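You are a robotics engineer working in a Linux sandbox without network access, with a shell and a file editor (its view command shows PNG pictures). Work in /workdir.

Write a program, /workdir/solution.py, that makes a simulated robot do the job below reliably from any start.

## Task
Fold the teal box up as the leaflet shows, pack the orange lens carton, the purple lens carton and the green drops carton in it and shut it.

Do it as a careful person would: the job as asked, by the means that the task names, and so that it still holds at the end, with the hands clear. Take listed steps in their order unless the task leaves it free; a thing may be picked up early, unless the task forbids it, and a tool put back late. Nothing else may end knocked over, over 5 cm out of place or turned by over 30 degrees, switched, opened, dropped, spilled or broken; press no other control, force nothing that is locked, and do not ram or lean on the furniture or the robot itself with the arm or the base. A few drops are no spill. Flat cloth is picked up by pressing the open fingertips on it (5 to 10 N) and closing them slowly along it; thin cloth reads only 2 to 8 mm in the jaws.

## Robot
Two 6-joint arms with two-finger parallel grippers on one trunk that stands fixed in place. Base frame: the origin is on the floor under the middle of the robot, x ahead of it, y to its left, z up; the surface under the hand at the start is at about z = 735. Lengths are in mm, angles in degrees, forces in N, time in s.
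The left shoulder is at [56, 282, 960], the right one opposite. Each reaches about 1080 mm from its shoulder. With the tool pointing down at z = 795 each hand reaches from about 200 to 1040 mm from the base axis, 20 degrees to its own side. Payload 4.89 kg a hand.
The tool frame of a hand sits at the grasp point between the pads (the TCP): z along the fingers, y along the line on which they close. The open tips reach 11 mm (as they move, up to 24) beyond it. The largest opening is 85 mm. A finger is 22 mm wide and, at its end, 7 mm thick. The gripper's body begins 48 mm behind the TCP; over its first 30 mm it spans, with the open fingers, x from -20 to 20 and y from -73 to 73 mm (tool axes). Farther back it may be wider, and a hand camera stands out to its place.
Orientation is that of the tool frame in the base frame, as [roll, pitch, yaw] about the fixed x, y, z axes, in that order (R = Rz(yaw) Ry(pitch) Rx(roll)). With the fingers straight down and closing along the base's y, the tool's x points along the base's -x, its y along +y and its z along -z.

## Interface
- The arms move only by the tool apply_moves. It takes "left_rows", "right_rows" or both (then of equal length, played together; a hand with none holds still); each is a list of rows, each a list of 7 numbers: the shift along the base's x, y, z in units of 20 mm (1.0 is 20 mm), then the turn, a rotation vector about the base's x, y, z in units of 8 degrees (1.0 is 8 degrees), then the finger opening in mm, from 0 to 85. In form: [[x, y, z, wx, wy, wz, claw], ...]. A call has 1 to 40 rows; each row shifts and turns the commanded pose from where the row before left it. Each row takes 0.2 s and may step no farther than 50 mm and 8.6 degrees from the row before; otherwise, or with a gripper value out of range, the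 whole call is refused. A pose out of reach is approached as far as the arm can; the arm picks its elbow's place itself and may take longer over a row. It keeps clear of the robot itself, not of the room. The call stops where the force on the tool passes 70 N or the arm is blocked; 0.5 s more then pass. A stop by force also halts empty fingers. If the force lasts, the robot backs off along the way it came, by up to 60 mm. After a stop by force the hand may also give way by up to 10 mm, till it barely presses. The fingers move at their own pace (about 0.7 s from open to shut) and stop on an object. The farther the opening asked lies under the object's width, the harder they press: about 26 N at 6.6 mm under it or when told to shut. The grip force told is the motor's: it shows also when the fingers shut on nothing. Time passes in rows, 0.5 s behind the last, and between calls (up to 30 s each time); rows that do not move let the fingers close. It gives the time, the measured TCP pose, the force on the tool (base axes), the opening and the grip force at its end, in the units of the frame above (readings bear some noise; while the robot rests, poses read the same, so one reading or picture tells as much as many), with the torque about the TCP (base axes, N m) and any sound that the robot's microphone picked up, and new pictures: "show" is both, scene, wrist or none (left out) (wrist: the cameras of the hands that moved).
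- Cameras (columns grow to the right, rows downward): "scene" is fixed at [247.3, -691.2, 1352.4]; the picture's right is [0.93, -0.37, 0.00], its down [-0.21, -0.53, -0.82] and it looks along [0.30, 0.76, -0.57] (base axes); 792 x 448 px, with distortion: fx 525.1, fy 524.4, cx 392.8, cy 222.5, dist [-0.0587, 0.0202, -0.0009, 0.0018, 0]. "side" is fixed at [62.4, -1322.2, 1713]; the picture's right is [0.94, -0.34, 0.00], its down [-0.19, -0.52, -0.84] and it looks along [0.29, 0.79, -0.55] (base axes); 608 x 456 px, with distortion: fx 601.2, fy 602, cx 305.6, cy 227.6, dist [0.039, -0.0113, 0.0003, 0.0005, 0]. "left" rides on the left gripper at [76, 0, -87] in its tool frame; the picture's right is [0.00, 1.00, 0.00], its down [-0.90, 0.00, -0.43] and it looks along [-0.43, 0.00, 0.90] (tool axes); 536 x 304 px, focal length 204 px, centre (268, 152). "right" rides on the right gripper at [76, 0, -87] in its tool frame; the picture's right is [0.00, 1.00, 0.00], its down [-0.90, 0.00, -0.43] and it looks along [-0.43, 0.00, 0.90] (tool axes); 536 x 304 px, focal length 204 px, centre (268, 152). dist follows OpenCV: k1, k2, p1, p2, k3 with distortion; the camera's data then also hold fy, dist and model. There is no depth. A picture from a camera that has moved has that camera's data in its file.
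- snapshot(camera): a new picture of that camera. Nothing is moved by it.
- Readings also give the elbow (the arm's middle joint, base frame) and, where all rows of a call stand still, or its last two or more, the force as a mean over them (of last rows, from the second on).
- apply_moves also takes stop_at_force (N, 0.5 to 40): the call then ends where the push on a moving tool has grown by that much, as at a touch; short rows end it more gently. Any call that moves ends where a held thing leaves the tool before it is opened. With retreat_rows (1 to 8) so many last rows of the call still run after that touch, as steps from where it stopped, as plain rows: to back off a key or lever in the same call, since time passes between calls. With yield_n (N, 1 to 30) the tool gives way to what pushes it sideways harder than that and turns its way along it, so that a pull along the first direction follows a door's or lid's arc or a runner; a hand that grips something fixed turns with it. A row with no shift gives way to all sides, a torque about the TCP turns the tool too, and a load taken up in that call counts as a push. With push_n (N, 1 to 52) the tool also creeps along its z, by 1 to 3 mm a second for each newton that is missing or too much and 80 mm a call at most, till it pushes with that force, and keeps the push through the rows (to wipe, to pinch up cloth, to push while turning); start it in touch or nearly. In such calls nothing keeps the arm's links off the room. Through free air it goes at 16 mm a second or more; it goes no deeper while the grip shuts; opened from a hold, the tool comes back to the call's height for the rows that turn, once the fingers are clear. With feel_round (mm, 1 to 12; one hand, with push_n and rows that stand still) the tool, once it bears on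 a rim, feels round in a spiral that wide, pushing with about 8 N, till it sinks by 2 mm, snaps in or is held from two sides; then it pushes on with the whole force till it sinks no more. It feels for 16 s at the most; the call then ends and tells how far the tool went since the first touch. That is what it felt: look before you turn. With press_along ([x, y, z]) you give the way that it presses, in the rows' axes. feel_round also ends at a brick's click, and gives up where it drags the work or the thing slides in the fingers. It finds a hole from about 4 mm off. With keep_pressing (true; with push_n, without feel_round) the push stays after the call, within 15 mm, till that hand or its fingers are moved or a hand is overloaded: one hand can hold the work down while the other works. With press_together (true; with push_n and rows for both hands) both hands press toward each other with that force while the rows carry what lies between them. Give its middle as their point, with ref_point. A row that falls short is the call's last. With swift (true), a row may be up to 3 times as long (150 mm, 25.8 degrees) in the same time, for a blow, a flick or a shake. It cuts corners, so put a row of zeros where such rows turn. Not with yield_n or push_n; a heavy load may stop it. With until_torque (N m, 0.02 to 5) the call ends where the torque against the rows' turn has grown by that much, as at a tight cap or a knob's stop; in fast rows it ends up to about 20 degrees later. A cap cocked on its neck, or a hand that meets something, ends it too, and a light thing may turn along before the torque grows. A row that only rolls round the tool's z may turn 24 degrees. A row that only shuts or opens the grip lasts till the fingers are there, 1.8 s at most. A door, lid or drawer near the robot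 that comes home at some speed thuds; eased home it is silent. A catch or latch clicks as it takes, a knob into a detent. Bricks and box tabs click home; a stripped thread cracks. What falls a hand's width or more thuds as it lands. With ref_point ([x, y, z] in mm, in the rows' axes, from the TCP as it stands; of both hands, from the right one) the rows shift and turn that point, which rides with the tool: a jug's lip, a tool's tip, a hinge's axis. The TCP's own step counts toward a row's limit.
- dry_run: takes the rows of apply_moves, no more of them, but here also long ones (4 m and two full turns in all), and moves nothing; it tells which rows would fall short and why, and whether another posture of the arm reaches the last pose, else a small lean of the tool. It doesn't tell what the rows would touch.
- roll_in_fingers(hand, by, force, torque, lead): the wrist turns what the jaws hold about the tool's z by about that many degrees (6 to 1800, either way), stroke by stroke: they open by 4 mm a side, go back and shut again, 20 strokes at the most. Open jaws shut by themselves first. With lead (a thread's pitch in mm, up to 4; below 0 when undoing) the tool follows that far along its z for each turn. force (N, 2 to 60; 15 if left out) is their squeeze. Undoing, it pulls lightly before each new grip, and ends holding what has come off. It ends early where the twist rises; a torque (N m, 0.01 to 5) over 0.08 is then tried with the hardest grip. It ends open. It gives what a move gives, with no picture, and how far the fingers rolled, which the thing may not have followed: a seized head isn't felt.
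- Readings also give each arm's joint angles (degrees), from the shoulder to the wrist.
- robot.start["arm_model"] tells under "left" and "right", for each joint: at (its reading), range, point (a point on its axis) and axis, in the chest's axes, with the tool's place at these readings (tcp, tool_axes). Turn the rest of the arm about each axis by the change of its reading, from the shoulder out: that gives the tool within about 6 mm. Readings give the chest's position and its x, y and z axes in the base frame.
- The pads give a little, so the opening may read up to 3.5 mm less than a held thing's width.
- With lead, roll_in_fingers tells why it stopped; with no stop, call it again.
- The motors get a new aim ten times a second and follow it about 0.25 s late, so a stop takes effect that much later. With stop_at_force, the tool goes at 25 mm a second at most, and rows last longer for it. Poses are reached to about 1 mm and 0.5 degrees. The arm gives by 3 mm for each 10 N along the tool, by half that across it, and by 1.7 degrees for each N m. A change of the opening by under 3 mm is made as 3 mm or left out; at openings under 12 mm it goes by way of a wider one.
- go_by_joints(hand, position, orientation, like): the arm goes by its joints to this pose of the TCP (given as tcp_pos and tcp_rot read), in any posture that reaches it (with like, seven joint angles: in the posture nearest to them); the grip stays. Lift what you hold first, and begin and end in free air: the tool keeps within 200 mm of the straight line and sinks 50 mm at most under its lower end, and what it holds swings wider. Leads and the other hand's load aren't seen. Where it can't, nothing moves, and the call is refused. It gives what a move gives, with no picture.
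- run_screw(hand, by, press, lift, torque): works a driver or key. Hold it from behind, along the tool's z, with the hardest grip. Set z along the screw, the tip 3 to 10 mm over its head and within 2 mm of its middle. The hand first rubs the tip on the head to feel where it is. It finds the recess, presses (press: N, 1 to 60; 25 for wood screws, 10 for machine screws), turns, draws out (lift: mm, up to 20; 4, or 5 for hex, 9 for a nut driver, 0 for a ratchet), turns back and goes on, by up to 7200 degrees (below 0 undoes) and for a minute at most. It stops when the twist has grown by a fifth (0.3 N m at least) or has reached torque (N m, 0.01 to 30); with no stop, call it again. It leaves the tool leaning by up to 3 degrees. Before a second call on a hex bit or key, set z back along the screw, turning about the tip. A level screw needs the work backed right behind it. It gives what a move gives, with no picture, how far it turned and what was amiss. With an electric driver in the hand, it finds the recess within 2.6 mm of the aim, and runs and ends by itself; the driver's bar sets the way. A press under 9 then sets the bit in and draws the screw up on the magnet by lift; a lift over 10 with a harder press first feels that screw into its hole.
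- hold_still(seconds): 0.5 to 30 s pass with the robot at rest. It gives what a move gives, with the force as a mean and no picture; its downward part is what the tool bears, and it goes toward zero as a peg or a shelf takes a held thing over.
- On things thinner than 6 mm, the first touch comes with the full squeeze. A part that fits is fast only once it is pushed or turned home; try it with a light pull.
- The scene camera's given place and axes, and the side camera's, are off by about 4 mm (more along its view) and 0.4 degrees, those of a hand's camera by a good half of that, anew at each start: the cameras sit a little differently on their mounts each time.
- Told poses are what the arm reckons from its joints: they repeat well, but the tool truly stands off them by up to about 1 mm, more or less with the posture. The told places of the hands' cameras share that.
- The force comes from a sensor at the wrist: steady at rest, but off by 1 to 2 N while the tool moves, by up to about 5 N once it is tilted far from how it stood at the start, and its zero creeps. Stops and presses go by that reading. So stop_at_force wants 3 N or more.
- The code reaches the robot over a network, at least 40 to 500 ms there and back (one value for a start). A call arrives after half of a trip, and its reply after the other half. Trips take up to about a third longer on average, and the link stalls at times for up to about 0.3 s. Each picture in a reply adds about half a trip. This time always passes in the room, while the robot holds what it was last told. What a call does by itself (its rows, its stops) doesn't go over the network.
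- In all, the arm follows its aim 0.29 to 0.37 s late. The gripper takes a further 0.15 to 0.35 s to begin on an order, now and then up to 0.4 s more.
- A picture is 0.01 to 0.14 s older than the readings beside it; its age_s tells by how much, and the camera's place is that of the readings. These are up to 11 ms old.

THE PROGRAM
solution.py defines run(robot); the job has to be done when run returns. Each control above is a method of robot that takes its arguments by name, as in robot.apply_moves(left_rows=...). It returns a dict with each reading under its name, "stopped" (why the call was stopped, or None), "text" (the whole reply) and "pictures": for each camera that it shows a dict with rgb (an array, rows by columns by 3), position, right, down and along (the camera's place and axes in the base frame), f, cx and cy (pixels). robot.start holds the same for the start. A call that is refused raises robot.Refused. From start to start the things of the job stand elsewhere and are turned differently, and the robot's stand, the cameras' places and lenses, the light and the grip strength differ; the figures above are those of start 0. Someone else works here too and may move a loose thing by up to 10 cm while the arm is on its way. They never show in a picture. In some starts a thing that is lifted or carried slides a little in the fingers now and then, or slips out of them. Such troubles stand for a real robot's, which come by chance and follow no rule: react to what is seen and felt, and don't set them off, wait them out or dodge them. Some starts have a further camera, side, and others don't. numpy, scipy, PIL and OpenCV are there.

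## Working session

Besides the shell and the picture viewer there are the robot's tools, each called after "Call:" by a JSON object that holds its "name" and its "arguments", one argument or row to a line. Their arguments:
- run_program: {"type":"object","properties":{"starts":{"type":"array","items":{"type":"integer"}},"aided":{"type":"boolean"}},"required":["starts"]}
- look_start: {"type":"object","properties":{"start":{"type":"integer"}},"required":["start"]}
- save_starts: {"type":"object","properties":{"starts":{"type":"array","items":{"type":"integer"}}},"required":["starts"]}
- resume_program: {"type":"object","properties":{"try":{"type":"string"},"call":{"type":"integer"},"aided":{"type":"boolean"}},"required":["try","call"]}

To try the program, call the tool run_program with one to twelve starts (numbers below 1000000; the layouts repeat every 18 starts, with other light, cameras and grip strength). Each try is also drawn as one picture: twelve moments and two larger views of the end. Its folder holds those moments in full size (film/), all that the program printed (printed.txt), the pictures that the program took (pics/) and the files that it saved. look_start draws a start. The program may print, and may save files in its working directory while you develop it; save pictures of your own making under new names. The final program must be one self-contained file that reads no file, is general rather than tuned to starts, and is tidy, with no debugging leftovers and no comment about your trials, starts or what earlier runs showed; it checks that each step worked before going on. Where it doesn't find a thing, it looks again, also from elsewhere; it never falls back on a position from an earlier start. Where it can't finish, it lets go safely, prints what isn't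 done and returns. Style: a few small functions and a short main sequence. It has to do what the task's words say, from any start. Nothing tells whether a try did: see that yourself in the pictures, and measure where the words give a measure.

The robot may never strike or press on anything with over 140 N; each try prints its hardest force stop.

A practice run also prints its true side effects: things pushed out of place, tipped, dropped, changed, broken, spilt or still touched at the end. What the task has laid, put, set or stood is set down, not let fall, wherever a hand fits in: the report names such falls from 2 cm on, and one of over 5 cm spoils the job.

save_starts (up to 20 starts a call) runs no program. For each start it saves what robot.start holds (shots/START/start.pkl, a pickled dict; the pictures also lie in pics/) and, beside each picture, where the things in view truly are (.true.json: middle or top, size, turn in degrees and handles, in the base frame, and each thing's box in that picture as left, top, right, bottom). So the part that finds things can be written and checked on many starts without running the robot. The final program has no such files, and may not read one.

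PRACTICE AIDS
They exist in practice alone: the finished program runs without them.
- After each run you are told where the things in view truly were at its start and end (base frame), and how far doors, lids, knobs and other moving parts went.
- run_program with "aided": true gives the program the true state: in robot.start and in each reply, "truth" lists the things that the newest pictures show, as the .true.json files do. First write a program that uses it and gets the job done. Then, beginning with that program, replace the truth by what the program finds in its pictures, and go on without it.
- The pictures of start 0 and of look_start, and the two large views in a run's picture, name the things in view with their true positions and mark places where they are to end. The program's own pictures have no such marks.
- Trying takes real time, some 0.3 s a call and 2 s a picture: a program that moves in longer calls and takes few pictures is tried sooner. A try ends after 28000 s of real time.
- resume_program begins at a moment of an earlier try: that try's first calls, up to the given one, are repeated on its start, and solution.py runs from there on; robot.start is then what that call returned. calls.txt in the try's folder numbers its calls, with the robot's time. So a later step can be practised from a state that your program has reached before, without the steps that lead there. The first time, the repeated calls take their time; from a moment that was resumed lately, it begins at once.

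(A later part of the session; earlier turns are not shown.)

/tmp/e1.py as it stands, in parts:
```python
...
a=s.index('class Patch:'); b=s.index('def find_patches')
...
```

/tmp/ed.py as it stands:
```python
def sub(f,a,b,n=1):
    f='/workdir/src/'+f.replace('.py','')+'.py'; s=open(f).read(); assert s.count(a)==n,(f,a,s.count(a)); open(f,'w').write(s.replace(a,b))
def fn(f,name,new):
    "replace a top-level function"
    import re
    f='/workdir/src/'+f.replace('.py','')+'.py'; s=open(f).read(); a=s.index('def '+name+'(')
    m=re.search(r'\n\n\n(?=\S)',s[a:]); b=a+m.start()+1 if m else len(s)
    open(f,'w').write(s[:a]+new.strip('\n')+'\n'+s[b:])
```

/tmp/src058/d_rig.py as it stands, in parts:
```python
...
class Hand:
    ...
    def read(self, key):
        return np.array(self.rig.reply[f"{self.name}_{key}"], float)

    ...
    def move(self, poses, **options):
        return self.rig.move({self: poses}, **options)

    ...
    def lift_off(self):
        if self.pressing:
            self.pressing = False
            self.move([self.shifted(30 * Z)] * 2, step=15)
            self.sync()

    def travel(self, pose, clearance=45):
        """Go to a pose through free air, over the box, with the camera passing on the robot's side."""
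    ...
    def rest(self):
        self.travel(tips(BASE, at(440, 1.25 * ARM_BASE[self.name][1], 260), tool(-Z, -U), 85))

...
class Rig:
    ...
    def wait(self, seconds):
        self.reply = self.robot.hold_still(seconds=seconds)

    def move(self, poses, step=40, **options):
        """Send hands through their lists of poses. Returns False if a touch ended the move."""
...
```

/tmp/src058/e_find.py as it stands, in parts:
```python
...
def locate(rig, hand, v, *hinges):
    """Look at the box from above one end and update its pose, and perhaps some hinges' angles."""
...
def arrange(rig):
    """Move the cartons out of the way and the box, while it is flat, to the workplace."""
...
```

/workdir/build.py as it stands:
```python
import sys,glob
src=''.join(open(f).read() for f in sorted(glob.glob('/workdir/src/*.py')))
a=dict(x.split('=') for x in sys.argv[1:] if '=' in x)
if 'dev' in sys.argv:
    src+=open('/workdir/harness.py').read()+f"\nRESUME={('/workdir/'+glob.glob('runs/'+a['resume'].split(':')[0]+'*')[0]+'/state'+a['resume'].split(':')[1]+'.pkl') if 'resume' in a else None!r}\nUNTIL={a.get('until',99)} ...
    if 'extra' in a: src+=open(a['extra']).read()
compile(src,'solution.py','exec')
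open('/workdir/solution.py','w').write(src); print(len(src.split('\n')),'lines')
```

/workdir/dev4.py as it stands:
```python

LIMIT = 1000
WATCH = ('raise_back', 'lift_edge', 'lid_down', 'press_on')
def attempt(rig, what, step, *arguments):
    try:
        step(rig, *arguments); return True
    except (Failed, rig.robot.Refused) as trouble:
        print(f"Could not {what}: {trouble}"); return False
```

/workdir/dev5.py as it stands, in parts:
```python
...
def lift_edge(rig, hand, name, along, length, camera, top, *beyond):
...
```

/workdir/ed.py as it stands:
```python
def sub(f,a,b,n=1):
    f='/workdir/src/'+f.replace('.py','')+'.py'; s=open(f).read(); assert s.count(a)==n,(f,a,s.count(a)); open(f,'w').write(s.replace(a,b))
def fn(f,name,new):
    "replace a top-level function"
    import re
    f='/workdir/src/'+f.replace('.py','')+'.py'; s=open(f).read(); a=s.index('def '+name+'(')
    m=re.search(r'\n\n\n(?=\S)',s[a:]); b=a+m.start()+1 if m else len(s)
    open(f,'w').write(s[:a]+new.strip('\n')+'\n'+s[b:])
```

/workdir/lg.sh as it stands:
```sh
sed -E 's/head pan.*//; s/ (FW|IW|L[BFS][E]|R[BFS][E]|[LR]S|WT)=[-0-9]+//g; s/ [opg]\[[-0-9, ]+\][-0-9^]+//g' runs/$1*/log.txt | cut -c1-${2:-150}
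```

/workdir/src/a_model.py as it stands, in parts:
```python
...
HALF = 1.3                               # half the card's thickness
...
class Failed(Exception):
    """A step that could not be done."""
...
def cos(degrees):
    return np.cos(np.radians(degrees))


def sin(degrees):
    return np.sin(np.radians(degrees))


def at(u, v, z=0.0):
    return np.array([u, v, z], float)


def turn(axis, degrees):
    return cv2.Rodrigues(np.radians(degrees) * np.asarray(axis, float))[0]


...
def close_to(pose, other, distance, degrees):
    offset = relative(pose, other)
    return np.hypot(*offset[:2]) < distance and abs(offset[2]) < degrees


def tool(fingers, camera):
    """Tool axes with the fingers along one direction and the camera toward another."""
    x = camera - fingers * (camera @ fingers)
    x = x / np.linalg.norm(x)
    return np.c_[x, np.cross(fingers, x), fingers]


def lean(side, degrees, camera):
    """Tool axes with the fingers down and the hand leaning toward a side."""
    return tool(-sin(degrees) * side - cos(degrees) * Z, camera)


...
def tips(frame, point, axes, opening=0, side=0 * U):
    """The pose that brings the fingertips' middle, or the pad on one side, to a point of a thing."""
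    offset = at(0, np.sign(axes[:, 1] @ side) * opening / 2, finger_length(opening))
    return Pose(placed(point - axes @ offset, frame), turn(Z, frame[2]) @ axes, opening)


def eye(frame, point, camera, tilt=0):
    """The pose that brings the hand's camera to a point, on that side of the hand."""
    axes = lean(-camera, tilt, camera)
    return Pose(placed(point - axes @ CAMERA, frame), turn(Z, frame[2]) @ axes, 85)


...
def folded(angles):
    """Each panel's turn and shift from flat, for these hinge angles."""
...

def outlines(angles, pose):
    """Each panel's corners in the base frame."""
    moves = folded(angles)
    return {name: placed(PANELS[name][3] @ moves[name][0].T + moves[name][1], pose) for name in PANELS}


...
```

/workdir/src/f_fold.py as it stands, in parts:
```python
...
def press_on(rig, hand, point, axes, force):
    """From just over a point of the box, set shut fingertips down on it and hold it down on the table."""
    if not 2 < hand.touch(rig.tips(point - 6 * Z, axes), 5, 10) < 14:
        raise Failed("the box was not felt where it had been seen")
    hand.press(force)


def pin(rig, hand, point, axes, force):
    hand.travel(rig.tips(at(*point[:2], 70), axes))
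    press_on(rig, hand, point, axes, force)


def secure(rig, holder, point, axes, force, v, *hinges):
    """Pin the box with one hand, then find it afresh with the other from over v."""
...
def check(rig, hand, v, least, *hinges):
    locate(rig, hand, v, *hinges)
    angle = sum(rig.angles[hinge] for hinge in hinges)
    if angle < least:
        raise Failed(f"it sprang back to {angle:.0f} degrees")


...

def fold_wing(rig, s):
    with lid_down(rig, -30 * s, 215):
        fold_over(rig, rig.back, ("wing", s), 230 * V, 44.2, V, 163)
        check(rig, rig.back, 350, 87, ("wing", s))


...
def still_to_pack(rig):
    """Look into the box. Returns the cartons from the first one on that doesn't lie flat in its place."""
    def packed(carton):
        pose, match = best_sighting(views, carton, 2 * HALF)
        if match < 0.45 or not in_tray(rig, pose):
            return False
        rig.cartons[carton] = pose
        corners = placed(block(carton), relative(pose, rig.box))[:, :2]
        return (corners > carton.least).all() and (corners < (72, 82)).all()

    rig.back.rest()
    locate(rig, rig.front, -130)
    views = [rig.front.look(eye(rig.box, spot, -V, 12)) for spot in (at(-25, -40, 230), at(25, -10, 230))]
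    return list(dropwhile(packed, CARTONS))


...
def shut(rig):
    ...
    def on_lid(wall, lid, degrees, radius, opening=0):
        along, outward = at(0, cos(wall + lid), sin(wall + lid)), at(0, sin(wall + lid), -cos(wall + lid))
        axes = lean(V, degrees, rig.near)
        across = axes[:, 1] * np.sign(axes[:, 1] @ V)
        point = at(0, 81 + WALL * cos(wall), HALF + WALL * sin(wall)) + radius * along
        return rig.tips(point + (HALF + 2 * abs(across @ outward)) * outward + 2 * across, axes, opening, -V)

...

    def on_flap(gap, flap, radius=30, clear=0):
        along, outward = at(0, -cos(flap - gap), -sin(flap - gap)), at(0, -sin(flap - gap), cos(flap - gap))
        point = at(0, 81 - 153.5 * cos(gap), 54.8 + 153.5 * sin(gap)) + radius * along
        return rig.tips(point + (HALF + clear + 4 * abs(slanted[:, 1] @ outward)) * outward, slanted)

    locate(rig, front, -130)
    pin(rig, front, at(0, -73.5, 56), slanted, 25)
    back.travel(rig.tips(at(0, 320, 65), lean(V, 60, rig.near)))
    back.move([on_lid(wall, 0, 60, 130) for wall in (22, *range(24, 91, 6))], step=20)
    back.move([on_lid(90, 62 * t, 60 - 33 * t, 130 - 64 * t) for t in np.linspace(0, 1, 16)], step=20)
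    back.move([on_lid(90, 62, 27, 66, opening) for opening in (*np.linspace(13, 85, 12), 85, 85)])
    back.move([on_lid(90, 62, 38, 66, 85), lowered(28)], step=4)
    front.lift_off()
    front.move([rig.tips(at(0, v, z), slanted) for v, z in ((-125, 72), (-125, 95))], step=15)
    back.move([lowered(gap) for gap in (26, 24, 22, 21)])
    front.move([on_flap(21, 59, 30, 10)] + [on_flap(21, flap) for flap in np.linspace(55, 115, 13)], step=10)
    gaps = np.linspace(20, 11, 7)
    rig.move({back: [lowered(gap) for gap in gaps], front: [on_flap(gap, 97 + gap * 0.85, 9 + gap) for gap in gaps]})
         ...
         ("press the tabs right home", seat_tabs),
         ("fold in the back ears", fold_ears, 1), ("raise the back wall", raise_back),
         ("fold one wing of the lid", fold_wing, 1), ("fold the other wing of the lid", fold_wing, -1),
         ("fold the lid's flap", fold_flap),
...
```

Call:
{"name": "resume_program", "arguments": {
  "try": "058_start5",
  "call": 183,
  "aided": true
}}

```text
start 5: the program ran to its end; ended at 590 s after 28 calls; force stops 0; side effects: parcel is still touched; parcel flap is still touched; picture: runs/060_start5/film.png
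truly, at the start (base frame, mm): teal box middle [606.0, 109.0, 736.0], turned -9.0 degrees; orange lens carton middle [530.0, -340.0, 744.0], turned -175.0 degrees; teal box inside top [606.0, 111.0, 738.0], turned -9.0 degrees; purple lens carton middle [346.0, -192.0, 744.0], turned 86.0 degrees; green drops carton middle [446.0, -219.0, 744.0], turned 165.0 degrees; teal box back wall middle [622.0, 216.0, 736.0], turned to -0.0 degrees (shut 90.0, open 0.0); teal box left back ear middle [520.0, 231.0, 736.0], turned to 0.0 degrees (shut 90.0, open 0.0); teal box left side middle [504.0, 124.0, 736.0], turned to -0.0 degrees (shut 90.0, open 0.0); teal box right back ear middle [723.0, 200.0, 736.0], turned to 0.0 degrees (shut 90.0, open 0.0); teal box lid middle [637.0, 318.0, 736.0], turned to 0.0 degrees (shut 90.0, open 0.0); teal box right side middle [708.0, 94.0, 736.0], turned to -0.0 degrees (shut 90.0, open 0.0); teal box left lid wing middle [546.0, 335.0, 736.0], turned to 0.0 degrees (shut 90.0, open 0.0); teal box right lid wing middle [729.0, 308.0, 736.0], turned to 0.0 degrees (shut 90.0, open 0.0); teal box front wall middle [590.0, 2.0, 736.0], turned to -0.0 degrees (shut 90.0, open 0.0); teal box left front ear middle [488.0, 18.0, 736.0], turned to -0.0 degrees (shut 90.0, open 0.0); teal box wall top middle [585.0, -28.0, 736.0], turned to -0.0 degrees (shut 90.0, open 0.0)
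truly, at the end (base frame, mm): teal box middle [499.0, -31.0, 736.0], turned 0.0 degrees; orange lens carton middle [530.0, -340.0, 744.0], turned -175.0 degrees; purple lens carton middle [645.0, -394.0, 744.0], turned 91.0 degrees; green drops carton middle [450.0, -433.0, 744.0], turned -90.0 degrees; teal box lid flap middle [502.0, 260.0, 758.0], turned to 81.2 degrees (shut 90.0, open 0.0); teal box inner wall middle [499.0, -106.0, 763.0], turned to 88.1 degrees (shut 90.0, open 0.0); teal box front wall middle [499.0, -113.0, 763.0], turned to 89.5 degrees (shut 90.0, open 0.0); teal box wall top middle [499.0, -110.0, 789.0], turned to 91.2 degrees (shut 90.0, open 0.0); teal box left side middle [423.0, -31.0, 763.0], turned to 89.5 degrees (shut 90.0, open 0.0); teal box right side middle [576.0, -32.0, 763.0], turned to 89.5 degrees (shut 90.0, open 0.0); teal box lid middle [501.0, 180.0, 736.0], turned to -0.1 degrees (shut 90.0, open 0.0); teal box left back ear middle [452.0, 48.0, 763.0], turned to 88.7 degrees (shut 90.0, open 0.0); teal box right back ear middle [547.0, 47.0, 763.0], turned to 87.9 degrees (shut 90.0, open 0.0); teal box right lid wing middle [593.0, 182.0, 737.0], turned to 0.1 degrees (shut 90.0, open 0.0); teal box left lid wing middle [409.0, 184.0, 737.0], turned to 0.1 degrees (shut 90.0, open 0.0); teal box back wall middle [500.0, 77.0, 736.0], turned to 0.1 degrees (shut 90.0, open 0.0)
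truly, parts that move: teal box back wall turns from 90 (shut) to 0 (open) degrees: -0 at the start, -0.3 to 0.1 on the way, 0.1 at the end; teal box left back ear turns from 90 (shut) to 0 (open) degrees: 0 at the start, 0 to 88.8 on the way, 88.7 at the end; teal box left side turns from 90 (shut) to 0 (open) degrees: -0 at the start, -0 to 89.5 on the way, 89.5 at the end; teal box right back ear turns from 90 (shut) to 0 (open) degrees: 0 at the start, 0 to 88 on the way, 87.9 at the end; teal box lid turns from 90 (shut) to 0 (open) degrees: 0 at the start, -0.1 to 1.9 on the way, -0.1 at the end; teal box right side turns from 90 (shut) to 0 (open) degrees: -0 at the start, -0 to 89.5 on the way, 89.5 at the end; teal box left lid wing turns from 90 (shut) to 0 (open) degrees: 0 at the start, 0 to 0.1 on the way, 0.1 at the end; teal box right lid wing turns from 90 (shut) to 0 (open) degrees: 0 at the start, 0 to 0.1 on the way, 0.1 at the end
EXCEPTION ~~~~~~~~~^^^^^^^^^^^^^^^^^^^^^^^^^^^^^^^^^^^^^^^^^^^^
  File "solution.py", line 1425, in lift_edge
    raise RuntimeError('stop')
RuntimeError: stop
```

```bash
cd /workdir; bash lg.sh 060 | grep -v SNAP | sed -n '9,60p' | paste - - | sed -E 's/ +> \[[-0-9., ]+\]//' | cut -c1-130 | head -18; P=runs/060_start5/pics; python3 - <<'E'
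import glob,cv2,numpy as np
fs=sorted(glob.glob('/workdir/runs/060_start5/pics/*_left.png'))[-5:]
ims=[cv2.resize(cv2.imread(f)[120:260,190:370],None,fx=1.7,fy=1.7,interpolation=cv2.INTER_CUBIC) for f in fs]
cv2.imwrite('/workdir/v/a.png',np.hstack(ims))
E
```

```text
191 t569 travel<lift_edge:1417 l[ -0.3 314.4   8.3] F[ 0.1  0.1 -0.2] g50.6 e0.8 	192 t572 touch<lift_edge:1418 l[ -0.1 315.3   3.
 0.0	z 0.09693777596007713
193 t573 lift_edge:1420 l[  0.5 306.3   2.9] F[-1.8  9.3  1.6] g51.5/5 e3.2 	 0.0
194 t576 lift_edge:1421 l[  0.8 305.2  14. ] F[-0.1 12.9  0.3] g51.8/7 e3.9 	 0.0 LID=2 LF=6
195 t577 lift_edge:1423 l[  0.9 304.1  17. ] F[-1.  13.3  0.5] g51.8/7 e4.7 	 0.0 LF=13
196 t578 lift_edge:1423 l[  1.  301.5  20.9] F[ 0.3 10.9  1.2] g51.5/6 e3.7 	 0.0 LF=24
197 t579 lift_edge:1423 l[  0.8 300.   24.1] F[-1.6 10.5  1.9] g51.5/6 e4.1 	 0.0 LF=29
198 t580 lift_edge:1423 l[  0.7 297.5  28.1] F[-0.2 10.5  3.5] g51.5/6 e3.9 	 0.0 LF=35
199 t581 lift_edge:1423 l[  1.  294.6  31.4] F[-0.3 10.8  5.1] g51.5/6 e3.8 	 0.0 LF=40
201 t582 lift_edge:1423 l[  1.1 292.1  34. ] F[ 0.  10.6  6.2] g51.5/6 e3.9 	 0.0 LF=45
203 t584 lift_edge:1423 l[  1.1 289.3  36.8] F[-1.6 10.4  7.4] g51.8/6 e4.2 	 0.0 LF=50
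205 t585 lift_edge:1423 l[  1.  286.6  38.9] F[-0.8  9.9  7.7] g51.5/6 e4.7 	 0.0 LF=54
207 t586 lift_edge:1423 l[  1.  282.4  41.4] F[-3.2  9.7 10.5] g51.5/7 e4.5 	 0.0 LF=61
209 t588 lift_edge:1423 l[  1.  279.2  43.5] F[-2.1  8.5 11.4] g51.5/6 e5.3 	 0.0 LF=66
210 t589 lift_edge:1423 l[  1.  275.1  44.9] F[-2.4  7.9 13.3] g51.5/6 e5.3 	 0.0 LF=71
211 t590 lift_edge:1423 l[  1.  270.2  44.9] F[0.6 2.9 1.7] g50.9 e4.2 	 0.0 LF=80
Traceback (most recent call last):	  File "solution.py", line 1401, in run
```

View /workdir/v/a.png

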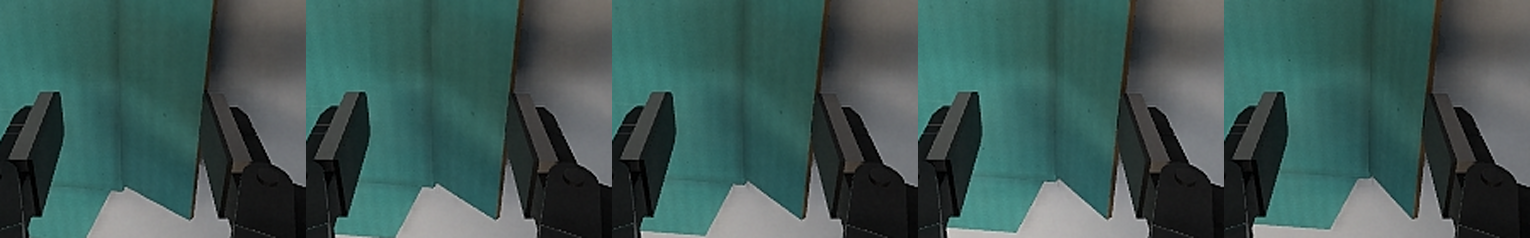

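```bash
cd /workdir; python3 - <<'E'
exec(open('/workdir/ed.py').read())
fn('f_fold','raise_back','''
def lift_lid(rig):
    """Crease the lid's end a little, so that a finger gets under it."""
    secure(rig, rig.front, at(0, 180, 2.6), lean(-V, 40, rig.near), 40, 370, "flap")
    lift_edge(rig, rig.back, "flap", 0 * U, 44, rig.near, 66, (55, 62), (75, 45))
    check(rig, rig.back, 370, 14, "flap")


def raise_back(rig):
    """Get a finger under the lid's end, pinch it and raise the back wall with it."""
    def grip(back, flap, lid=0, opening=0, radius=28):
        rotation, shift = folded({"back": back, "lid": lid, "flap": flap})["flap"]
        point = rotation @ at(0, 288 + radius, 0 if opening else HALF) + shift
        return rig.tips(point, rotation @ tool(-V, rig.near), opening, -rotation @ Z)

    secure(rig, rig.front, at(0, -20, 2.6), lean(-V, 25, -V), 30, 400, "back", "flap")
    hand, start, flap = rig.back, rig.angles["back"], rig.angles["flap"]
    bend, v, z = max(flap, 45 - start), *(at(0, 81) + turn(U, start) @ at(0, 207 + 44 * cos(flap), 44 * sin(flap)))[1:]
    under = [rig.tips(at(0, v + gap, max(6, z - 12)), lean(V, 90 - start - bend, rig.near), 40, V) for gap in (20, -5)]
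    hand.travel(under[0])
    hand.move(under + [grip(start, bend, 0, opening) for opening in (*range(40, 10, -4), 0, 0, 0, 0, 0)], step=5)
    if not 1.5 < hand.read("opening") < 6:
        raise Failed("the lid's end was not caught")
    hand.move([grip(a, np.interp(a, (start, start + 30), (bend, -12)), np.interp(a, (start, start + 30), (0, 12)))
               for a in np.linspace(start, 88, 30)])
    rig.wait(5)
    hand.move([grip(a, (40 - a) / 4, (a - 40) / 4) for a in np.linspace(88, 40, 9)])
    hand.move([grip(40, 0, 0, 14)] * 4 + [grip(40, 0, 0, 14, 100)])
    rig.angles["back"] = 40
    hand.rest()
    check(rig, rig.front, -130, 28, "back")
''')
sub('f_fold','''fold_ears, 1), ("raise the back wall", raise_back),''','''fold_ears, 1),
         ("lift the lid's end", lift_lid), ("raise the back wall", raise_back),''')
E
python3 build.py dev resume=058_start5:183 until=13 extra=dev4.py
```

```text
1419 lines
```

Call:
{"name": "resume_program", "arguments": {
  "try": "058_start5",
  "call": 183,
  "aided": true
}}

```text
start 5: the program ran to its end; ended at 853 s after 94 calls; force stops 0; side effects: none; picture: runs/061_start5/film.png
truly, at the start (base frame, mm): teal box middle [606.0, 109.0, 736.0], turned -9.0 degrees; orange lens carton middle [530.0, -340.0, 744.0], turned -175.0 degrees; teal box inside top [606.0, 111.0, 738.0], turned -9.0 degrees; purple lens carton middle [346.0, -192.0, 744.0], turned 86.0 degrees; green drops carton middle [446.0, -219.0, 744.0], turned 165.0 degrees; teal box back wall middle [622.0, 216.0, 736.0], turned to -0.0 degrees (shut 90.0, open 0.0); teal box left back ear middle [520.0, 231.0, 736.0], turned to 0.0 degrees (shut 90.0, open 0.0); teal box left side middle [504.0, 124.0, 736.0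], turned to -0.0 degrees (shut 90.0, open 0.0); teal box right back ear middle [723.0, 200.0, 736.0], turned to 0.0 degrees (shut 90.0, open 0.0); teal box lid middle [637.0, 318.0, 736.0], turned to 0.0 degrees (shut 90.0, open 0.0); teal box right side middle [708.0, 94.0, 736.0], turned to -0.0 degrees (shut 90.0, open 0.0); teal box left lid wing middle [546.0, 335.0, 736.0], turned to 0.0 degrees (shut 90.0, open 0.0); teal box right lid wing middle [729.0, 308.0, 736.0], turned to 0.0 degrees (shut 90.0, open 0.0); teal box front wall middle [590.0, 2.0, 736.0], turned to -0.0 degrees (shut 90.0, open 0.0); teal box left front ear middle [488.0, 18.0, 736.0], turned to -0.0 degrees (shut 90.0, open 0.0); teal box wall top middle [585.0, -28.0, 736.0], turned to -0.0 degrees (shut 90.0, open 0.0)
truly, at the end (base frame, mm): teal box middle [501.0, -29.0, 736.0], turned -1.0 degrees; orange lens carton middle [530.0, -340.0, 744.0], turned -175.0 degrees; teal box inside top [501.0, -27.0, 738.0], turned -1.0 degrees; purple lens carton middle [645.0, -394.0, 744.0], turned 91.0 degrees; green drops carton middle [450.0, -433.0, 744.0], turned -90.0 degrees; teal box wall top middle [501.0, -107.0, 790.0], turned to 90.4 degrees (shut 90.0, open 0.0); teal box inner wall middle [501.0, -104.0, 763.0], turned to 88.8 degrees (shut 90.0, open 0.0); teal box front wall middle [501.0, -111.0, 763.0], turned to 89.5 degrees (shut 90.0, open 0.0); teal box left side middle [424.0, -28.0, 763.0], turned to 89.2 degrees (shut 90.0, open 0.0); teal box right side middle [578.0, -30.0, 763.0], turned to 89.3 degrees (shut 90.0, open 0.0); teal box left back ear middle [455.0, 51.0, 763.0], turned to 88.1 degrees (shut 90.0, open 0.0); teal box right back ear middle [550.0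, 50.0, 763.0], turned to 87.2 degrees (shut 90.0, open 0.0); teal box back wall middle [502.0, 77.0, 748.0], turned to 25.3 degrees (shut 90.0, open 0.0); teal box left lid wing middle [433.0, 166.0, 811.0], turned to 94.7 degrees (shut 90.0, open 0.0); teal box right lid wing middle [574.0, 164.0, 811.0], turned to 94.4 degrees (shut 90.0, open 0.0); teal box lid middle [503.0, 170.0, 791.0], turned to -0.6 degrees (shut 90.0, open 0.0)
truly, parts that move: teal box back wall turns from 90 (shut) to 0 (open) degrees: -0 at the start, -0.3 to 90.4 on the way, 25.3 at the end; teal box left back ear turns from 90 (shut) to 0 (open) degrees: 0 at the start, 0 to 89.9 on the way, 88.1 at the end; teal box left side turns from 90 (shut) to 0 (open) degrees: -0 at the start, -0 to 89.5 on the way, 89.2 at the end; teal box right back ear turns from 90 (shut) to 0 (open) degrees: 0 at the start, 0 to 89.9 on the way, 87.2 at the end; teal box lid turns from 90 (shut) to 0 (open) degrees: 0 at the start, -1.1 to 5.3 on the way, -0.6 at the end; teal box right side turns from 90 (shut) to 0 (open) degrees: -0 at the start, -0 to 89.5 on the way, 89.3 at the end; teal box left lid wing turns from 90 (shut) to 0 (open) degrees: 0 at the start, 0 to 160.5 on the way, 94.7 at the end; teal box right lid wing turns from 90 (shut) to 0 (open) degrees: 0 at the start, 0 to 160 on the way, 94.4 at the end
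```

```bash
cd /workdir; bash lg.sh 061 135 | sed -n '12,200p' | grep -v "rest:\|travel<locate\|fold_over\|^ *> .* 0.0$" | sed -E 's/^ +> / >/' | awk '/^ >/{printf "%s", $0; next} {printf "\n%s", $0}' | sed -E 's/ e[0-9.]+ / /; s/\[([0-9.]+), ([-0-9.]+), ([0-9.]+)\]/\1,\2,\3/' | cut -c1-165
```

```text
191 t569 travel<lift_edge:995 l[  0.3 314.7   8.2] F[-0.3  0.3 -0.1] g50.6 
192 t571 touch<lift_edge:996 l[  0.6 315.2   3.1] F[-0.9 -0.   1.2] g50.6 TOUCH
193 t573 lift_edge:997 l[ -0.3 306.    2.7] F[-0.5 11.1  0.8] g51.5/5 
194 t575 lift_edge:999 l[ -0.4 304.3  13.8] F[ 0.1  9.8 -0.6] g51.5/4  >498.0,-31.0,736.0 0.0 LF=14
195 t580 lift_edge:1003 l[  0.2 315.9  55.2] F[-0.4  0.3 -0.3] g50.6  >498.0,-31.0,737.0 0.0 LF=26
197 SNAP left 498.0,-31.0,737.0 0.0 LF=26
      fit_box [497.8 -30.3  -0.5] q0.99 flap=27.5 1.9s
===== 9 raise the back wall state 197
198 t588 travel<secure:971 l[  0.1 324.5 152. ] F[-0.1 -0.1 -0.6] g85.1 
199 t590 lift_off<pin:962 r[  0.4 178.6  17.8] F[ 0.  -0.2 -0.4] g0.0/35 
200 t595 travel<pin:962 r[ -0.2 -19.5  69.4] F[-0.4  0.5  0.2] g0.0/35 
201 t599 touch<press_on:956 r[ -0.  -19.9   7.7] F[-0.5  0.2  0.9] g0.0/33 TOUCH >498.0,-31.0,736.0 0.0 LF=26
202 t601 press<press_on:958 r[  0.2 -20.1   7.1] F[-6.9 -0.8 31.5] g0.0/33  >498.0,-31.0,736.0 0.0 LF=26
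204 SNAP left 499.0,-31.0,736.0 0.0 LF=26
      fit_box [498.1 -30.5  -0.5] q0.99 back=0.2 flap=26.6 2.2s
205 t611 travel<raise_back:1145 l[ -0.3 333.3  22.7] F[-1.5  0.9 -1.9] g40.3 
206 t616 raise_back:1146 l[  0.2 302.4  21.7] F[ -1.1 -12.4  -2.2] g3.2/38  >499.0,-30.0,736.0 0.0 LF=41
207 t624 raise_back:1149 l[  1.1  57.5 234. ] F[ 2.5  2.1 -9. ] g2.9/38  >500.0,-29.0,741.0 0.0 BW=90 LID=5 LF=-10
208 wait l[  1.4  57.4 233.4] F[ 2.   2.  -9.5] g3.2/38 | r[  1.2 -19.8   9.4] F[-3.3 -0.3 30.8] g0.0/33 e2.1
209 t632 raise_back:1152 l[  0.6 257.1 152.7] F[ -2.3 -11.6 -12.9] g3.2/38  >500.0,-29.0,740.0 0.0 BW=38
210 t634 raise_back:1153 l[  1.  312.3 203.6] F[-2.1  0.3 -2.6] g14.1  >500.0,-29.0,736.0 0.0 BW=40
212 t638 lift_off<locate:682 r[ -0.6 -20.3  25.2] F[-0.3  1.  -0.2] g0.0/35 
214 SNAP right 500.0,-30.0,736.0 0.0 BW=40
      fit_box [498.4 -31.   -0.3] q0.73 back=41.2 2.2s
===== 10 fold one wing of the lid state 214
215 t649 travel<lid_down:1165 r[-30.1 152.  115.3] F[ 0.1  0.8 -0.2] g0.0/33 
216 t653 lid_down:1168 r[-30.2 214.7  14.8] F[0.4 0.6 0.3] g0.0/33  >500.0,-16.0,780.0 0.0 BW=33
217 t654 touch<press_on:956 r[-30.3 214.5   5.7] F[0.3 1.6 1.3] g0.0/34 TOUCH >500.0,-16.0,777.0 -1.0 BW=30
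218 t656 press<press_on:958 r[-30.3 214.4   5. ] F[-7.4 -3.  41.2] g0.0/34  >500.0,-18.0,775.0 -1.0 BW=28
220 SNAP left 500.0,-18.0,775.0 -1.0 BW=28
      fit_box [498.9 -27.5  -0.7] q0.95 floor=25.4 flap=2.2 1.9s
221 t667 travel<lift_edge:995 l[ 99.3 230.    8.6] F[-0.7 -0.1  0.3] g50.6 
222 t669 touch<lift_edge:996 l[ 99.6 230.5   3.2] F[-1.1 -1.2  1.7] g50.6 TOUCH >500.0,-18.0,775.0 -1.0 BW=28
223 t671 lift_edge:997 l[ 91.2 230.1   3.6] F[9.1 0.4 0.6] g51.5/5  >500.0,-18.0,775.0 -1.0 BW=28
224 t674 lift_edge:999 l[ 89.4 229.8  14.6] F[ 9.4  0.9 -2.1] g51.5/5  >500.0,-18.0,775.0 -1.0 BW=28 RLW=16
225 t678 lift_edge:1003 l[ 44.6 228.6  36.3] F[ 3.5 -0.2  2.6] g50.9  >500.0,-18.0,775.0 -1.0 BW=28 LF=2 RLW=96
227 wait l[ 35.1 228.5  17.1] F[-1.3 -0.7  2.4] g14.1 | r[-31.7 211.    5. ] F[-5.9 -1.9 40.4] g0.0/34 e1.1
231 SNAP left 500.0,-18.0,775.0 -1.0 BW=28 LF=2 RLW=94
      fit_box [499.3 -27.   -0.7] q0.96 ('wing', 1)=96.4 2.0s
233 t705 lid_down:1176 r[-31.8 147.7  95. ] F[ 0.2  1.4 -1. ] g0.0/34  >500.0,-28.0,736.0 -1.0 BW=29 LF=2 RLW=94
235 SNAP right 500.0,-28.0,736.0 -1.0 BW=29 RLW=94
      fit_box [498.7 -29.2  -0.5] q0.76 back=29.3 2.1s
===== 11 fold the other wing of the lid state 235
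236 t718 travel<lid_down:1165 r[ 30.5 174.5  97.6] F[ 0.2  0.8 -0.3] g0.0/34 
237 t722 lid_down:1168 r[ 29.  214.3  14.5] F[ 0.3  0.8 -0.4] g0.0/34  >500.0,-21.0,770.0 -1.0 BW=29 LF=2 RLW=94
238 t724 touch<press_on:956 r[ 29.2 214.6   6. ] F[0.1 1.4 0.6] g0.0/34 TOUCH >500.0,-19.0,772.0 0.0 BW=26 LF=2 RLW=94
239 t726 press<press_on:958 r[ 29.3 214.4   5.1] F[-7.8 -2.4 41.1] g0.0/35  >500.0,-21.0,769.0 0.0 BW=23 LF=2 RLW=94
241 SNAP left 500.0,-21.0,769.0 0.0 BW=23 LF=2 RLW=94
      fit_box [499.8 -27.2  -0.6] q0.95 floor=23.0 flap=3.7 2.1s
242 t736 travel<lift_edge:995 l[-99.  229.4   8.1] F[-0.6 -0.   0.3] g49.9 
243 t738 touch<lift_edge:996 l[-99.6 230.4   2.6] F[-0.5  0.4  1.5] g49.9 TOUCH >501.0,-21.0,769.0 0.0 BW=23 LF=2 RLW=94
244 t740 lift_edge:997 l[-90.3 229.6   2.6] F[-8.2 -0.4  4.5] g50.9/5  >501.0,-21.0,769.0 0.0 BW=23 LF=2 RLW=94
245 t742 lift_edge:999 l[-88.9 229.8  12.2] F[-10.   -0.2  -2. ] g51.2/5  >501.0,-21.0,769.0 0.0 BW=23 LLW=13 LF=2 RLW=94
246 t746 lift_edge:1003 l[-43.6 230.1  35.2] F[-4.4 -0.7  1.9] g50.6  >501.0,-21.0,769.0 -1.0 BW=23 LLW=96 LF=3 RLW=94
248 wait l[-34.1 230.   16.2] F[-2.3 -0.4  2. ] g14.4 | r[ 28.9 212.7   5.2] F[-6.1 -1.6 40.7] g0.0/34 e1.3
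252 SNAP left 501.0,-20.0,769.0 -1.0 BW=23 LLW=95 LF=3 RLW=94
      fit_box [500.3 -26.7  -0.6] q0.98 ('wing', -1)=96.1 1.8s
254 t773 lid_down:1176 r[ 28.5 172.3  77.8] F[-0.1  1.5 -1.3] g0.0/34  >501.0,-28.0,736.0 -1.0 BW=24 LLW=95 LF=3 RLW=94
256 SNAP right 501.0,-28.0,736.0 -1.0 BW=24 LLW=95 RLW=94
      fit_box [499.3 -29.2  -0.6] q0.83 back=22.9 2.8s
===== 12 fold the lid's flap state 256
257 t788 travel<lid_down:1165 r[ -0.3 157.   65.2] F[-0.5  0.9 -0.9] g0.0/35 
258 t791 lid_down:1168 r[ -0.3 179.5  13. ] F[-0.   1.2 -0.5] g0.0/34  >501.0,-23.0,764.0 -1.0 BW=24 LLW=95 LF=3 RLW=94
259 t793 touch<press_on:956 r[ -0.1 179.8   5.7] F[0.6 1.2 1. ] g0.0/34 TOUCH >501.0,-20.0,771.0 -1.0 BW=25 LLW=95 LF=3 RLW=94
260 t795 press<press_on:958 r[  0.2 179.7   4.8] F[-7.  -2.2 39.9] g0.0/34  >501.0,-20.0,771.0 -1.0 BW=25 LLW=95 LF=3 RLW=94
262 SNAP left 501.0,-20.0,771.0 -1.0 BW=25 LLW=95 LF=3 RLW=94
      fit_box [500.3 -26.7  -0.7] q0.96 floor=23.3 flap=5.2 2.3s
263 t808 travel<lift_edge:995 l[ -1.1 314.5   8.3] F[-0.8  0.4 -0.7] g50.6 
264 t810 touch<lift_edge:996 l[ -0.4 315.4   3.1] F[-1.7 -0.4  2.6] g50.6 TOUCH >501.0,-20.0,771.0 -1.0 BW=25 LLW=95 LF=3 RLW=94
265 t811 lift_edge:997 l[ -0.3 305.8   2.6] F[-2.7 10.5  0.2] g51.5/6  >501.0,-20.0,771.0 -1.0 BW=25 LLW=95 LF=3 RLW=94
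266 t814 lift_edge:999 l[ -0.2 303.8  14.4] F[-1.7  8.6  0.6] g51.2/4  >501.0,-20.0,771.0 -1.0 BW=25 LLW=95 LF=18 RLW=94
267 t818 lift_edge:1003 l[  0.4 259.3  35.9] F[-0.2  2.8  1.2] g50.9  >501.0,-20.0,771.0 -1.0 BW=25 LLW=95 LF=96 RLW=94
269 wait l[  1.1 276.6  36.8] F[-0.3  1.9  1.3] g14.1 | r[ -0.5 177.3   5. ] F[-4.6 -1.8 39.7] g0.0/34 e1.2
273 SNAP left 502.0,-20.0,771.0 -1.0 BW=25 LLW=95 LF=55 RLW=94
      fit_box [500.9 -26.7  -0.6] q0.96 flap=57.2 1.8s
275 t848 lid_down:1176 r[ -0.7 154.1  46.5] F[ 0.6  0.3 -1.3] g0.0/35  >501.0,-29.0,736.0 -1.0 BW=25 LLW=95 LF=55 RLW=94
277 SNAP right 501.0,-29.0,736.0 -1.0 BW=25 LLW=95 RLW=94
      fit_box [500.  -29.8  -0.7] q0.82 back=23.5 2.9s
===== end 277
```

```bash
cd /workdir; python3 - <<'E'
exec(open('/workdir/ed.py').read())
fn('f_fold','secure','''
def keep_room(rig):
    if not close_to(rig.box, rig.workplace, 40, 10):
        arrange(rig)


def confirm(rig, hand, v, *hinges):
    """Find the pinned box afresh from over v."""
    expected = rig.box
    locate(rig, hand, v, *hinges)
    if not close_to(rig.box, expected, 10, 4):
        raise Failed("the box has moved")


def secure(rig, holder, point, axes, force, v, *hinges):
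    """Pin the box with one hand, and look at it with the other."""
    keep_room(rig)
    worker = rig.back if holder is rig.front else rig.front
    worker.travel(eye(rig.box, at(0, v, 250), np.sign(v) * V))
    pin(rig, holder, point, axes, force)
    confirm(rig, worker, v, *hinges)
''')
s=open('/workdir/src/f_fold.py').read()
a=s.index('def lift_lid('); b=s.index('def fold_wing(')
s=s[:a]+'''def lift_lid(rig):
    """Crease the lid's end a little, so that a finger gets under it."""
    rig.angles["back"] = 0
    secure(rig, rig.front, at(0, 180, 2.6), lean(-V, 40, rig.near), 40, 370, "flap")
    lift_edge(rig, rig.back, "flap", 0 * U, 44, rig.near, 66, (55, 62), (75, 45))
    check(rig, rig.back, 370, 18, "flap")


def raise_back(rig):
    """Get a finger under the lid's end, pinch it and raise the back wall with it."""
    def grip(back, lid, flap, radius, opening=0):
        point = carried({"back": back, "lid": lid, "flap": flap}, "flap", at(0, 288 + radius, 0 if opening else HALF))
        return rig.tips(point, lean(V, 90 - back - lid - flap, rig.near), opening, V)

    hand, end = rig.back, at(0, 332)
    locate(rig, hand, 400, "back", "flap")
    if carried(rig.angles, "flap", end)[2] < 13:
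        lift_lid(rig)
    secure(rig, rig.front, at(0, -20, 2.6), lean(-V, 25, -V), 30, 400, "back", "flap")
    start, (_, v, z) = rig.angles["back"], carried(rig.angles, "flap", end)
    bend = max(rig.angles["flap"], 45 - start)
    under = [rig.tips(at(0, v + gap, max(6, z - 12)), lean(V, 90 - start - bend, rig.near), 40, V) for gap in (20, -5)]
    hand.travel(under[0])
    hand.move(under + [grip(start, 0, bend, 28, opening) for opening in (*range(40, 10, -4), 0, 0, 0, 0, 0)], step=5)
    if not 1.5 < hand.read("opening") < 6:
        raise Failed("the lid's end was not caught")
    hand.move([grip(a, *np.average([(0, bend, 28), (12, -12, 24)], 0, (max(0, 10 - k), k)))
               for k, a in enumerate(np.linspace(start, 88, 30))])
    rig.wait(5)
    hand.move([grip(a, 12, -12, 24) for a in np.linspace(88, 35, 9)])
    hand.move([grip(35, 12, -12, 24, 14)] * 4 + [grip(35, 12, -12, 100, 14)])
    rig.angles.update(back=40, flap=0)
    hand.rest()
    check(rig, rig.front, -130, 28, "back")


@contextmanager
def lid_down(rig, u, v):
    """Hold the lid flat on the table while a part of it is folded. The tray rears up meanwhile."""
    keep_room(rig)
    hand, axes, slope = rig.front, lean(-V, 40, rig.near), rig.angles["back"]
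    arc = [rig.tips(carried({"back": a}, "lid", at(u, v, 5.3)), axes) for a in np.linspace(slope + 15, 4, 14)]
    hand.travel(arc[0])
    rig.angles.update(back=0, floor=slope)
    try:
        hand.move(arc)
        press_on(rig, hand, at(u, v, 2.6), axes, 40)
        confirm(rig, rig.back, 350, "floor", "flap")
        yield
    finally:
        rig.angles.update(back=rig.angles["floor"], floor=0)
        rig.back.rest()
        hand.lift_off()
        hand.move(arc[-2::-1])


'''+s[b:]
s=s.replace('''fold_ears, 1),
         ("lift the lid's end", lift_lid), ("raise the back wall", raise_back),''','''fold_ears, 1), ("raise the back wall", raise_back),''')
open('/workdir/src/f_fold.py','w').write(s)
sub('a_model','''def outlines(angles, pose):''','''def carried(angles, name, point):
    """Where a point of a flat panel comes to lie, for these hinge angles."""
    rotation, shift = folded(angles)[name]
    return rotation @ point + shift


def outlines(angles, pose):''')
sub('f_fold','''    locate(rig, rig.front, -130)
    views = [''','''    locate(rig, rig.front, -130, "back")
    views = [''')
sub('f_fold','''    back.travel(rig.tips(at(0, 320, 65), lean(V, 60, rig.near)))
    back.move([on_lid(wall, 0, 60, 130) for wall in (22, *range(24, 91, 6))], step=20)
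''','''    low = np.clip(rig.angles["back"] - 10, 5, 22)
    back.travel(rig.tips(at(0, 320, 180 * sin(low)), lean(V, 60, rig.near)))
    back.move([on_lid(wall, 0, 60, 130) for wall in np.linspace(low, 90, 14)], step=20)
''')
E
sed -i "s/^LIMIT = 1000/LIMIT = 1400/; s/^WATCH = .*/WATCH = ('raise_back', 'lid_down', 'shut')/" dev4.py; python3 build.py dev resume=058_start5:183 extra=dev4.py
```

```text
1438 lines
```

Call:
{"name": "resume_program", "arguments": {
  "try": "058_start5",
  "call": 183,
  "aided": true
}}

```text
start 5: the program ran to its end; ended at 1070 s after 183 calls; force stops 0; side effects: none; picture: runs/062_start5/film.png
truly, at the start (base frame, mm): teal box middle [606.0, 109.0, 736.0], turned -9.0 degrees; orange lens carton middle [530.0, -340.0, 744.0], turned -175.0 degrees; teal box inside top [606.0, 111.0, 738.0], turned -9.0 degrees; purple lens carton middle [346.0, -192.0, 744.0], turned 86.0 degrees; green drops carton middle [446.0, -219.0, 744.0], turned 165.0 degrees; teal box back wall middle [622.0, 216.0, 736.0], turned to -0.0 degrees (shut 90.0, open 0.0); teal box left back ear middle [520.0, 231.0, 736.0], turned to 0.0 degrees (shut 90.0, open 0.0); teal box left side middle [504.0, 124.0, 736.0], turned to -0.0 degrees (shut 90.0, open 0.0); teal box right back ear middle [723.0, 200.0, 736.0], turned to 0.0 degrees (shut 90.0, open 0.0); teal box lid middle [637.0, 318.0, 736.0], turned to 0.0 degrees (shut 90.0, open 0.0); teal box right side middle [708.0, 94.0, 736.0], turned to -0.0 degrees (shut 90.0, open 0.0); teal box left lid wing middle [546.0, 335.0, 736.0], turned to 0.0 degrees (shut 90.0, open 0.0); teal box right lid wing middle [729.0, 308.0, 736.0], turned to 0.0 degrees (shut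 90.0, open 0.0); teal box front wall middle [590.0, 2.0, 736.0], turned to -0.0 degrees (shut 90.0, open 0.0); teal box left front ear middle [488.0, 18.0, 736.0], turned to -0.0 degrees (shut 90.0, open 0.0); teal box wall top middle [585.0, -28.0, 736.0], turned to -0.0 degrees (shut 90.0, open 0.0)
truly, at the end (base frame, mm): teal box middle [502.0, -28.0, 736.0], turned -1.0 degrees; orange lens carton middle [544.0, -48.0, 747.0], turned -93.0 degrees; teal box inside top [502.0, -26.0, 738.0], turned -1.0 degrees; purple lens carton middle [484.0, -46.0, 747.0], turned 89.0 degrees; teal box wall top middle [501.0, -106.0, 790.0], turned to 90.3 degrees (shut 90.0, open 0.0); teal box front wall middle [501.0, -110.0, 763.0], turned to 89.5 degrees (shut 90.0, open 0.0); teal box lid flap middle [501.0, -98.0, 767.0], turned to 87.1 degrees (shut 90.0, open 0.0); teal box inner wall middle [501.0, -102.0, 763.0], turned to 89.0 degrees (shut 90.0, open 0.0); teal box right back ear middle [551.0, 50.0, 763.0], turned to 89.5 degrees (shut 90.0, open 0.0); teal box back wall middle [503.0, 55.0, 763.0], turned to 87.6 degrees (shut 90.0, open 0.0); teal box lid middle [502.0, -21.0, 789.0], turned to 92.6 degrees (shut 90.0, open 0.0); teal box right lid wing middle [573.0, -25.0, 769.0], turned to 93.4 degrees (shut 90.0, open 0.0); teal box right side middle [579.0, -29.0, 763.0], turned to 89.3 degrees (shut 90.0, open 0.0); teal box left back ear middle [456.0, 51.0, 763.0], turned to 89.5 degrees (shut 90.0, open 0.0); teal box left lid wing middle [431.0, -23.0, 769.0], turned to 93.4 degrees (shut 90.0, open 0.0); teal box left side middle [425.0, -27.0, 763.0], turned to 89.3 degrees (shut 90.0, open 0.0)
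truly, parts that move: teal box back wall turns from 90 (shut) to 0 (open) degrees: -0 at the start, -0.3 to 90.5 on the way, 87.6 at the end; teal box left back ear turns from 90 (shut) to 0 (open) degrees: 0 at the start, 0 to 90 on the way, 89.5 at the end; teal box left side turns from 90 (shut) to 0 (open) degrees: -0 at the start, -0 to 89.5 on the way, 89.3 at the end; teal box right back ear turns from 90 (shut) to 0 (open) degrees: 0 at the start, 0 to 90 on the way, 89.5 at the end; teal box lid turns from 90 (shut) to 0 (open) degrees: 0 at the start, -1.1 to 92.6 on the way, 92.6 at the end; teal box right side turns from 90 (shut) to 0 (open) degrees: -0 at the start, -0 to 89.5 on the way, 89.3 at the end; teal box left lid wing turns from 90 (shut) to 0 (open) degrees: 0 at the start, 0 to 159.6 on the way, 93.4 at the end; teal box right lid wing turns from 90 (shut) to 0 (open) degrees: 0 at the start, 0 to 159.6 on the way, 93.4 at the end
done
```

```bash
cd /workdir; bash lg.sh 062 135 | grep -A1 "raise_back\|lid_down:1[0-9]* r\|shut:.* l\[\|floor=\|back=" | grep -v "^--\|travel\|SNAP\|lift_edge\|=====" | sed -E 's/^ +> / >/' | awk '/^ >/{printf "%s", $0; next} {printf "\n%s", $0}' | sed -E 's/\[([0-9.]+), ([-0-9.]+), ([0-9.]+)\]/\1,\2,\3/; s/ [LR]LW=[0-9]+//g' | cut -c1-135 | head -34
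```

```text
      fit_box [497.7 -30.4  -0.5] q0.99 back=-0.0 flap=1.2 2.4s
      fit_box [497.9 -30.9  -0.5] q0.96 back=0.1 flap=26.7 2.8s
208 t621 raise_back:1166 l[ -0.4 302.6  21. ] F[ -1.  -12.5  -1.6] g2.9/38 e4.9  >499.0,-30.0,736.0 0.0 LF=41
209 t628 raise_back:1169 l[  0.8  57.2 229.6] F[ 2.6  2.9 -8.4] g2.9/37 e0.9  >499.0,-30.0,739.0 0.0 BW=90 LID=7 LF=-11
211 t636 raise_back:1172 l[  0.2 246.1 157.8] F[ -1.8  -8.2 -11.4] g3.2/38 e2.9  >499.0,-30.0,737.0 0.0 BW=44 LF=-9
212 t638 raise_back:1173 l[  0.3 308.  206.2] F[-2.6  0.5 -3.1] g14.1 e0.2  >499.0,-30.0,736.0 0.0 BW=40
      fit_box [497.8 -32.1  -0.4] q0.71 back=41.2 2.8s
218 t658 lid_down:1188 r[-29.5 214.1  14.8] F[-0.1  0.8 -0.2] g0.0/34 e0.6  >499.0,-18.0,780.0 0.0 BW=33
      fit_box [499.3 -27.9  -0.6] q0.95 floor=24.8 flap=1.6 2.6s
235 t707 lift_off<lid_down:1195 r[-31.3 210.1  16.4] F[ 0.6  0.8 -0.5] g0.0/34 e19.3 
236 t711 lid_down:1196 r[-31.3 147.8 114.5] F[ 0.1  0.8 -0.9] g0.0/34 e0.4  >500.0,-28.0,736.0 0.0 BW=28 LF=2
238 t717 lid_down:1188 r[ 29.6 215.1  14.6] F[0.3 0.8 0.1] g0.0/34 e0.8  >500.0,-21.0,770.0 0.0 BW=28 LF=2
      fit_box [499.8 -27.3  -0.5] q0.98 floor=21.7 flap=2.7 2.3s
255 t766 lift_off<lid_down:1195 r[ 27.9 214.9  16. ] F[-0.2  1.  -0.7] g0.0/34 e19.6 
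256 t769 lid_down:1196 r[ 29.3 180.4  90.4] F[ 0.3  1.1 -0.9] g0.0/34 e0.7  >501.0,-28.0,736.0 0.0 BW=24 LF=2
258 t775 lid_down:1188 r[ -0.2 179.7  12.5] F[-0.   0.9 -0.6] g0.0/34 e0.5  >501.0,-23.0,763.0 0.0 BW=24 LF=2
      fit_box [500.2 -26.7  -0.6] q0.96 floor=23.0 flap=5.5 2.3s
275 t829 lift_off<lid_down:1195 r[ -1.2 179.3  16.5] F[-0.1  0.4 -1.7] g0.0/34 e19.3 
276 t832 lid_down:1196 r[  0.  157.3  63.7] F[-0.4  0.9 -1.4] g0.0/34 e0.5  >501.0,-28.0,736.0 0.0 BW=24 LF=55
      fit_box [499.7 -28.7  -0.5] q0.78 back=23.3 2.4s
      fit_box [500.  -28.8  -0.6] q0.79 back=22.4 2.6s
      fit_box [499.9 -28.7  -0.6] q0.80 back=23.6 2.4s
      fit_box [499.9 -28.9  -0.5] q0.79 back=22.8 2.6s
349 t1017 shut:1280 l[ -0.1  84.9 183.5] F[-2.9  1.3 -2.9] g0.0/34 e0.8  >502.0,-28.0,737.0 0.0 BW=86 LID=6 LF=55
350 t1021 shut:1281 l[ 0.4 26.6 88.2] F[-2.5  2.   4.5] g0.0/33 e2.7  >502.0,-28.0,736.0 0.0 BW=88 LID=63 LF=49
351 t1024 shut:1282 l[-0.3 63.5 68.7] F[-3.1  1.1  3.8] g85.1 e2.0  >502.0,-28.0,736.0 0.0 BW=85 LID=68 LF=38
352 t1026 shut:1283 l[-0.1 54.6 63.6] F[-3.   2.7  0.6] g85.8 e1.7  >502.0,-28.0,736.0 0.0 BW=86 LID=65 LF=41
355 t1031 shut:1286 l[ 0.1 50.7 56.6] F[-1.6  1.  -0.2] g85.1 e0.5  >502.0,-29.0,736.0 -1.0 BW=90 LID=68 LF=37
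357 t1038 shut:1289 l[ 0.4 48.5 47.7] F[-2.1  0.5  1.1] g85.1 e0.5 | r[ -0.5 -71.5  65.2] F[-0.3  0.7 -1. ] g0.0/33 e1.5  >502.0,-28.0,
359 t1043 shut:1291 l[ 0.4 49.2 35.8] F[-2.  -0.3  0.4] g85.1 e1.0  >502.0,-28.0,736.0 -1.0 BW=88 LID=92 LF=87
360 t1044 shut:1293 l[ -0.1  49.  135.6] F[-1.7  0.4 -1.6] g85.1 e0.8  >502.0,-28.0,736.0 -1.0 BW=88 LID=93 LF=87
```

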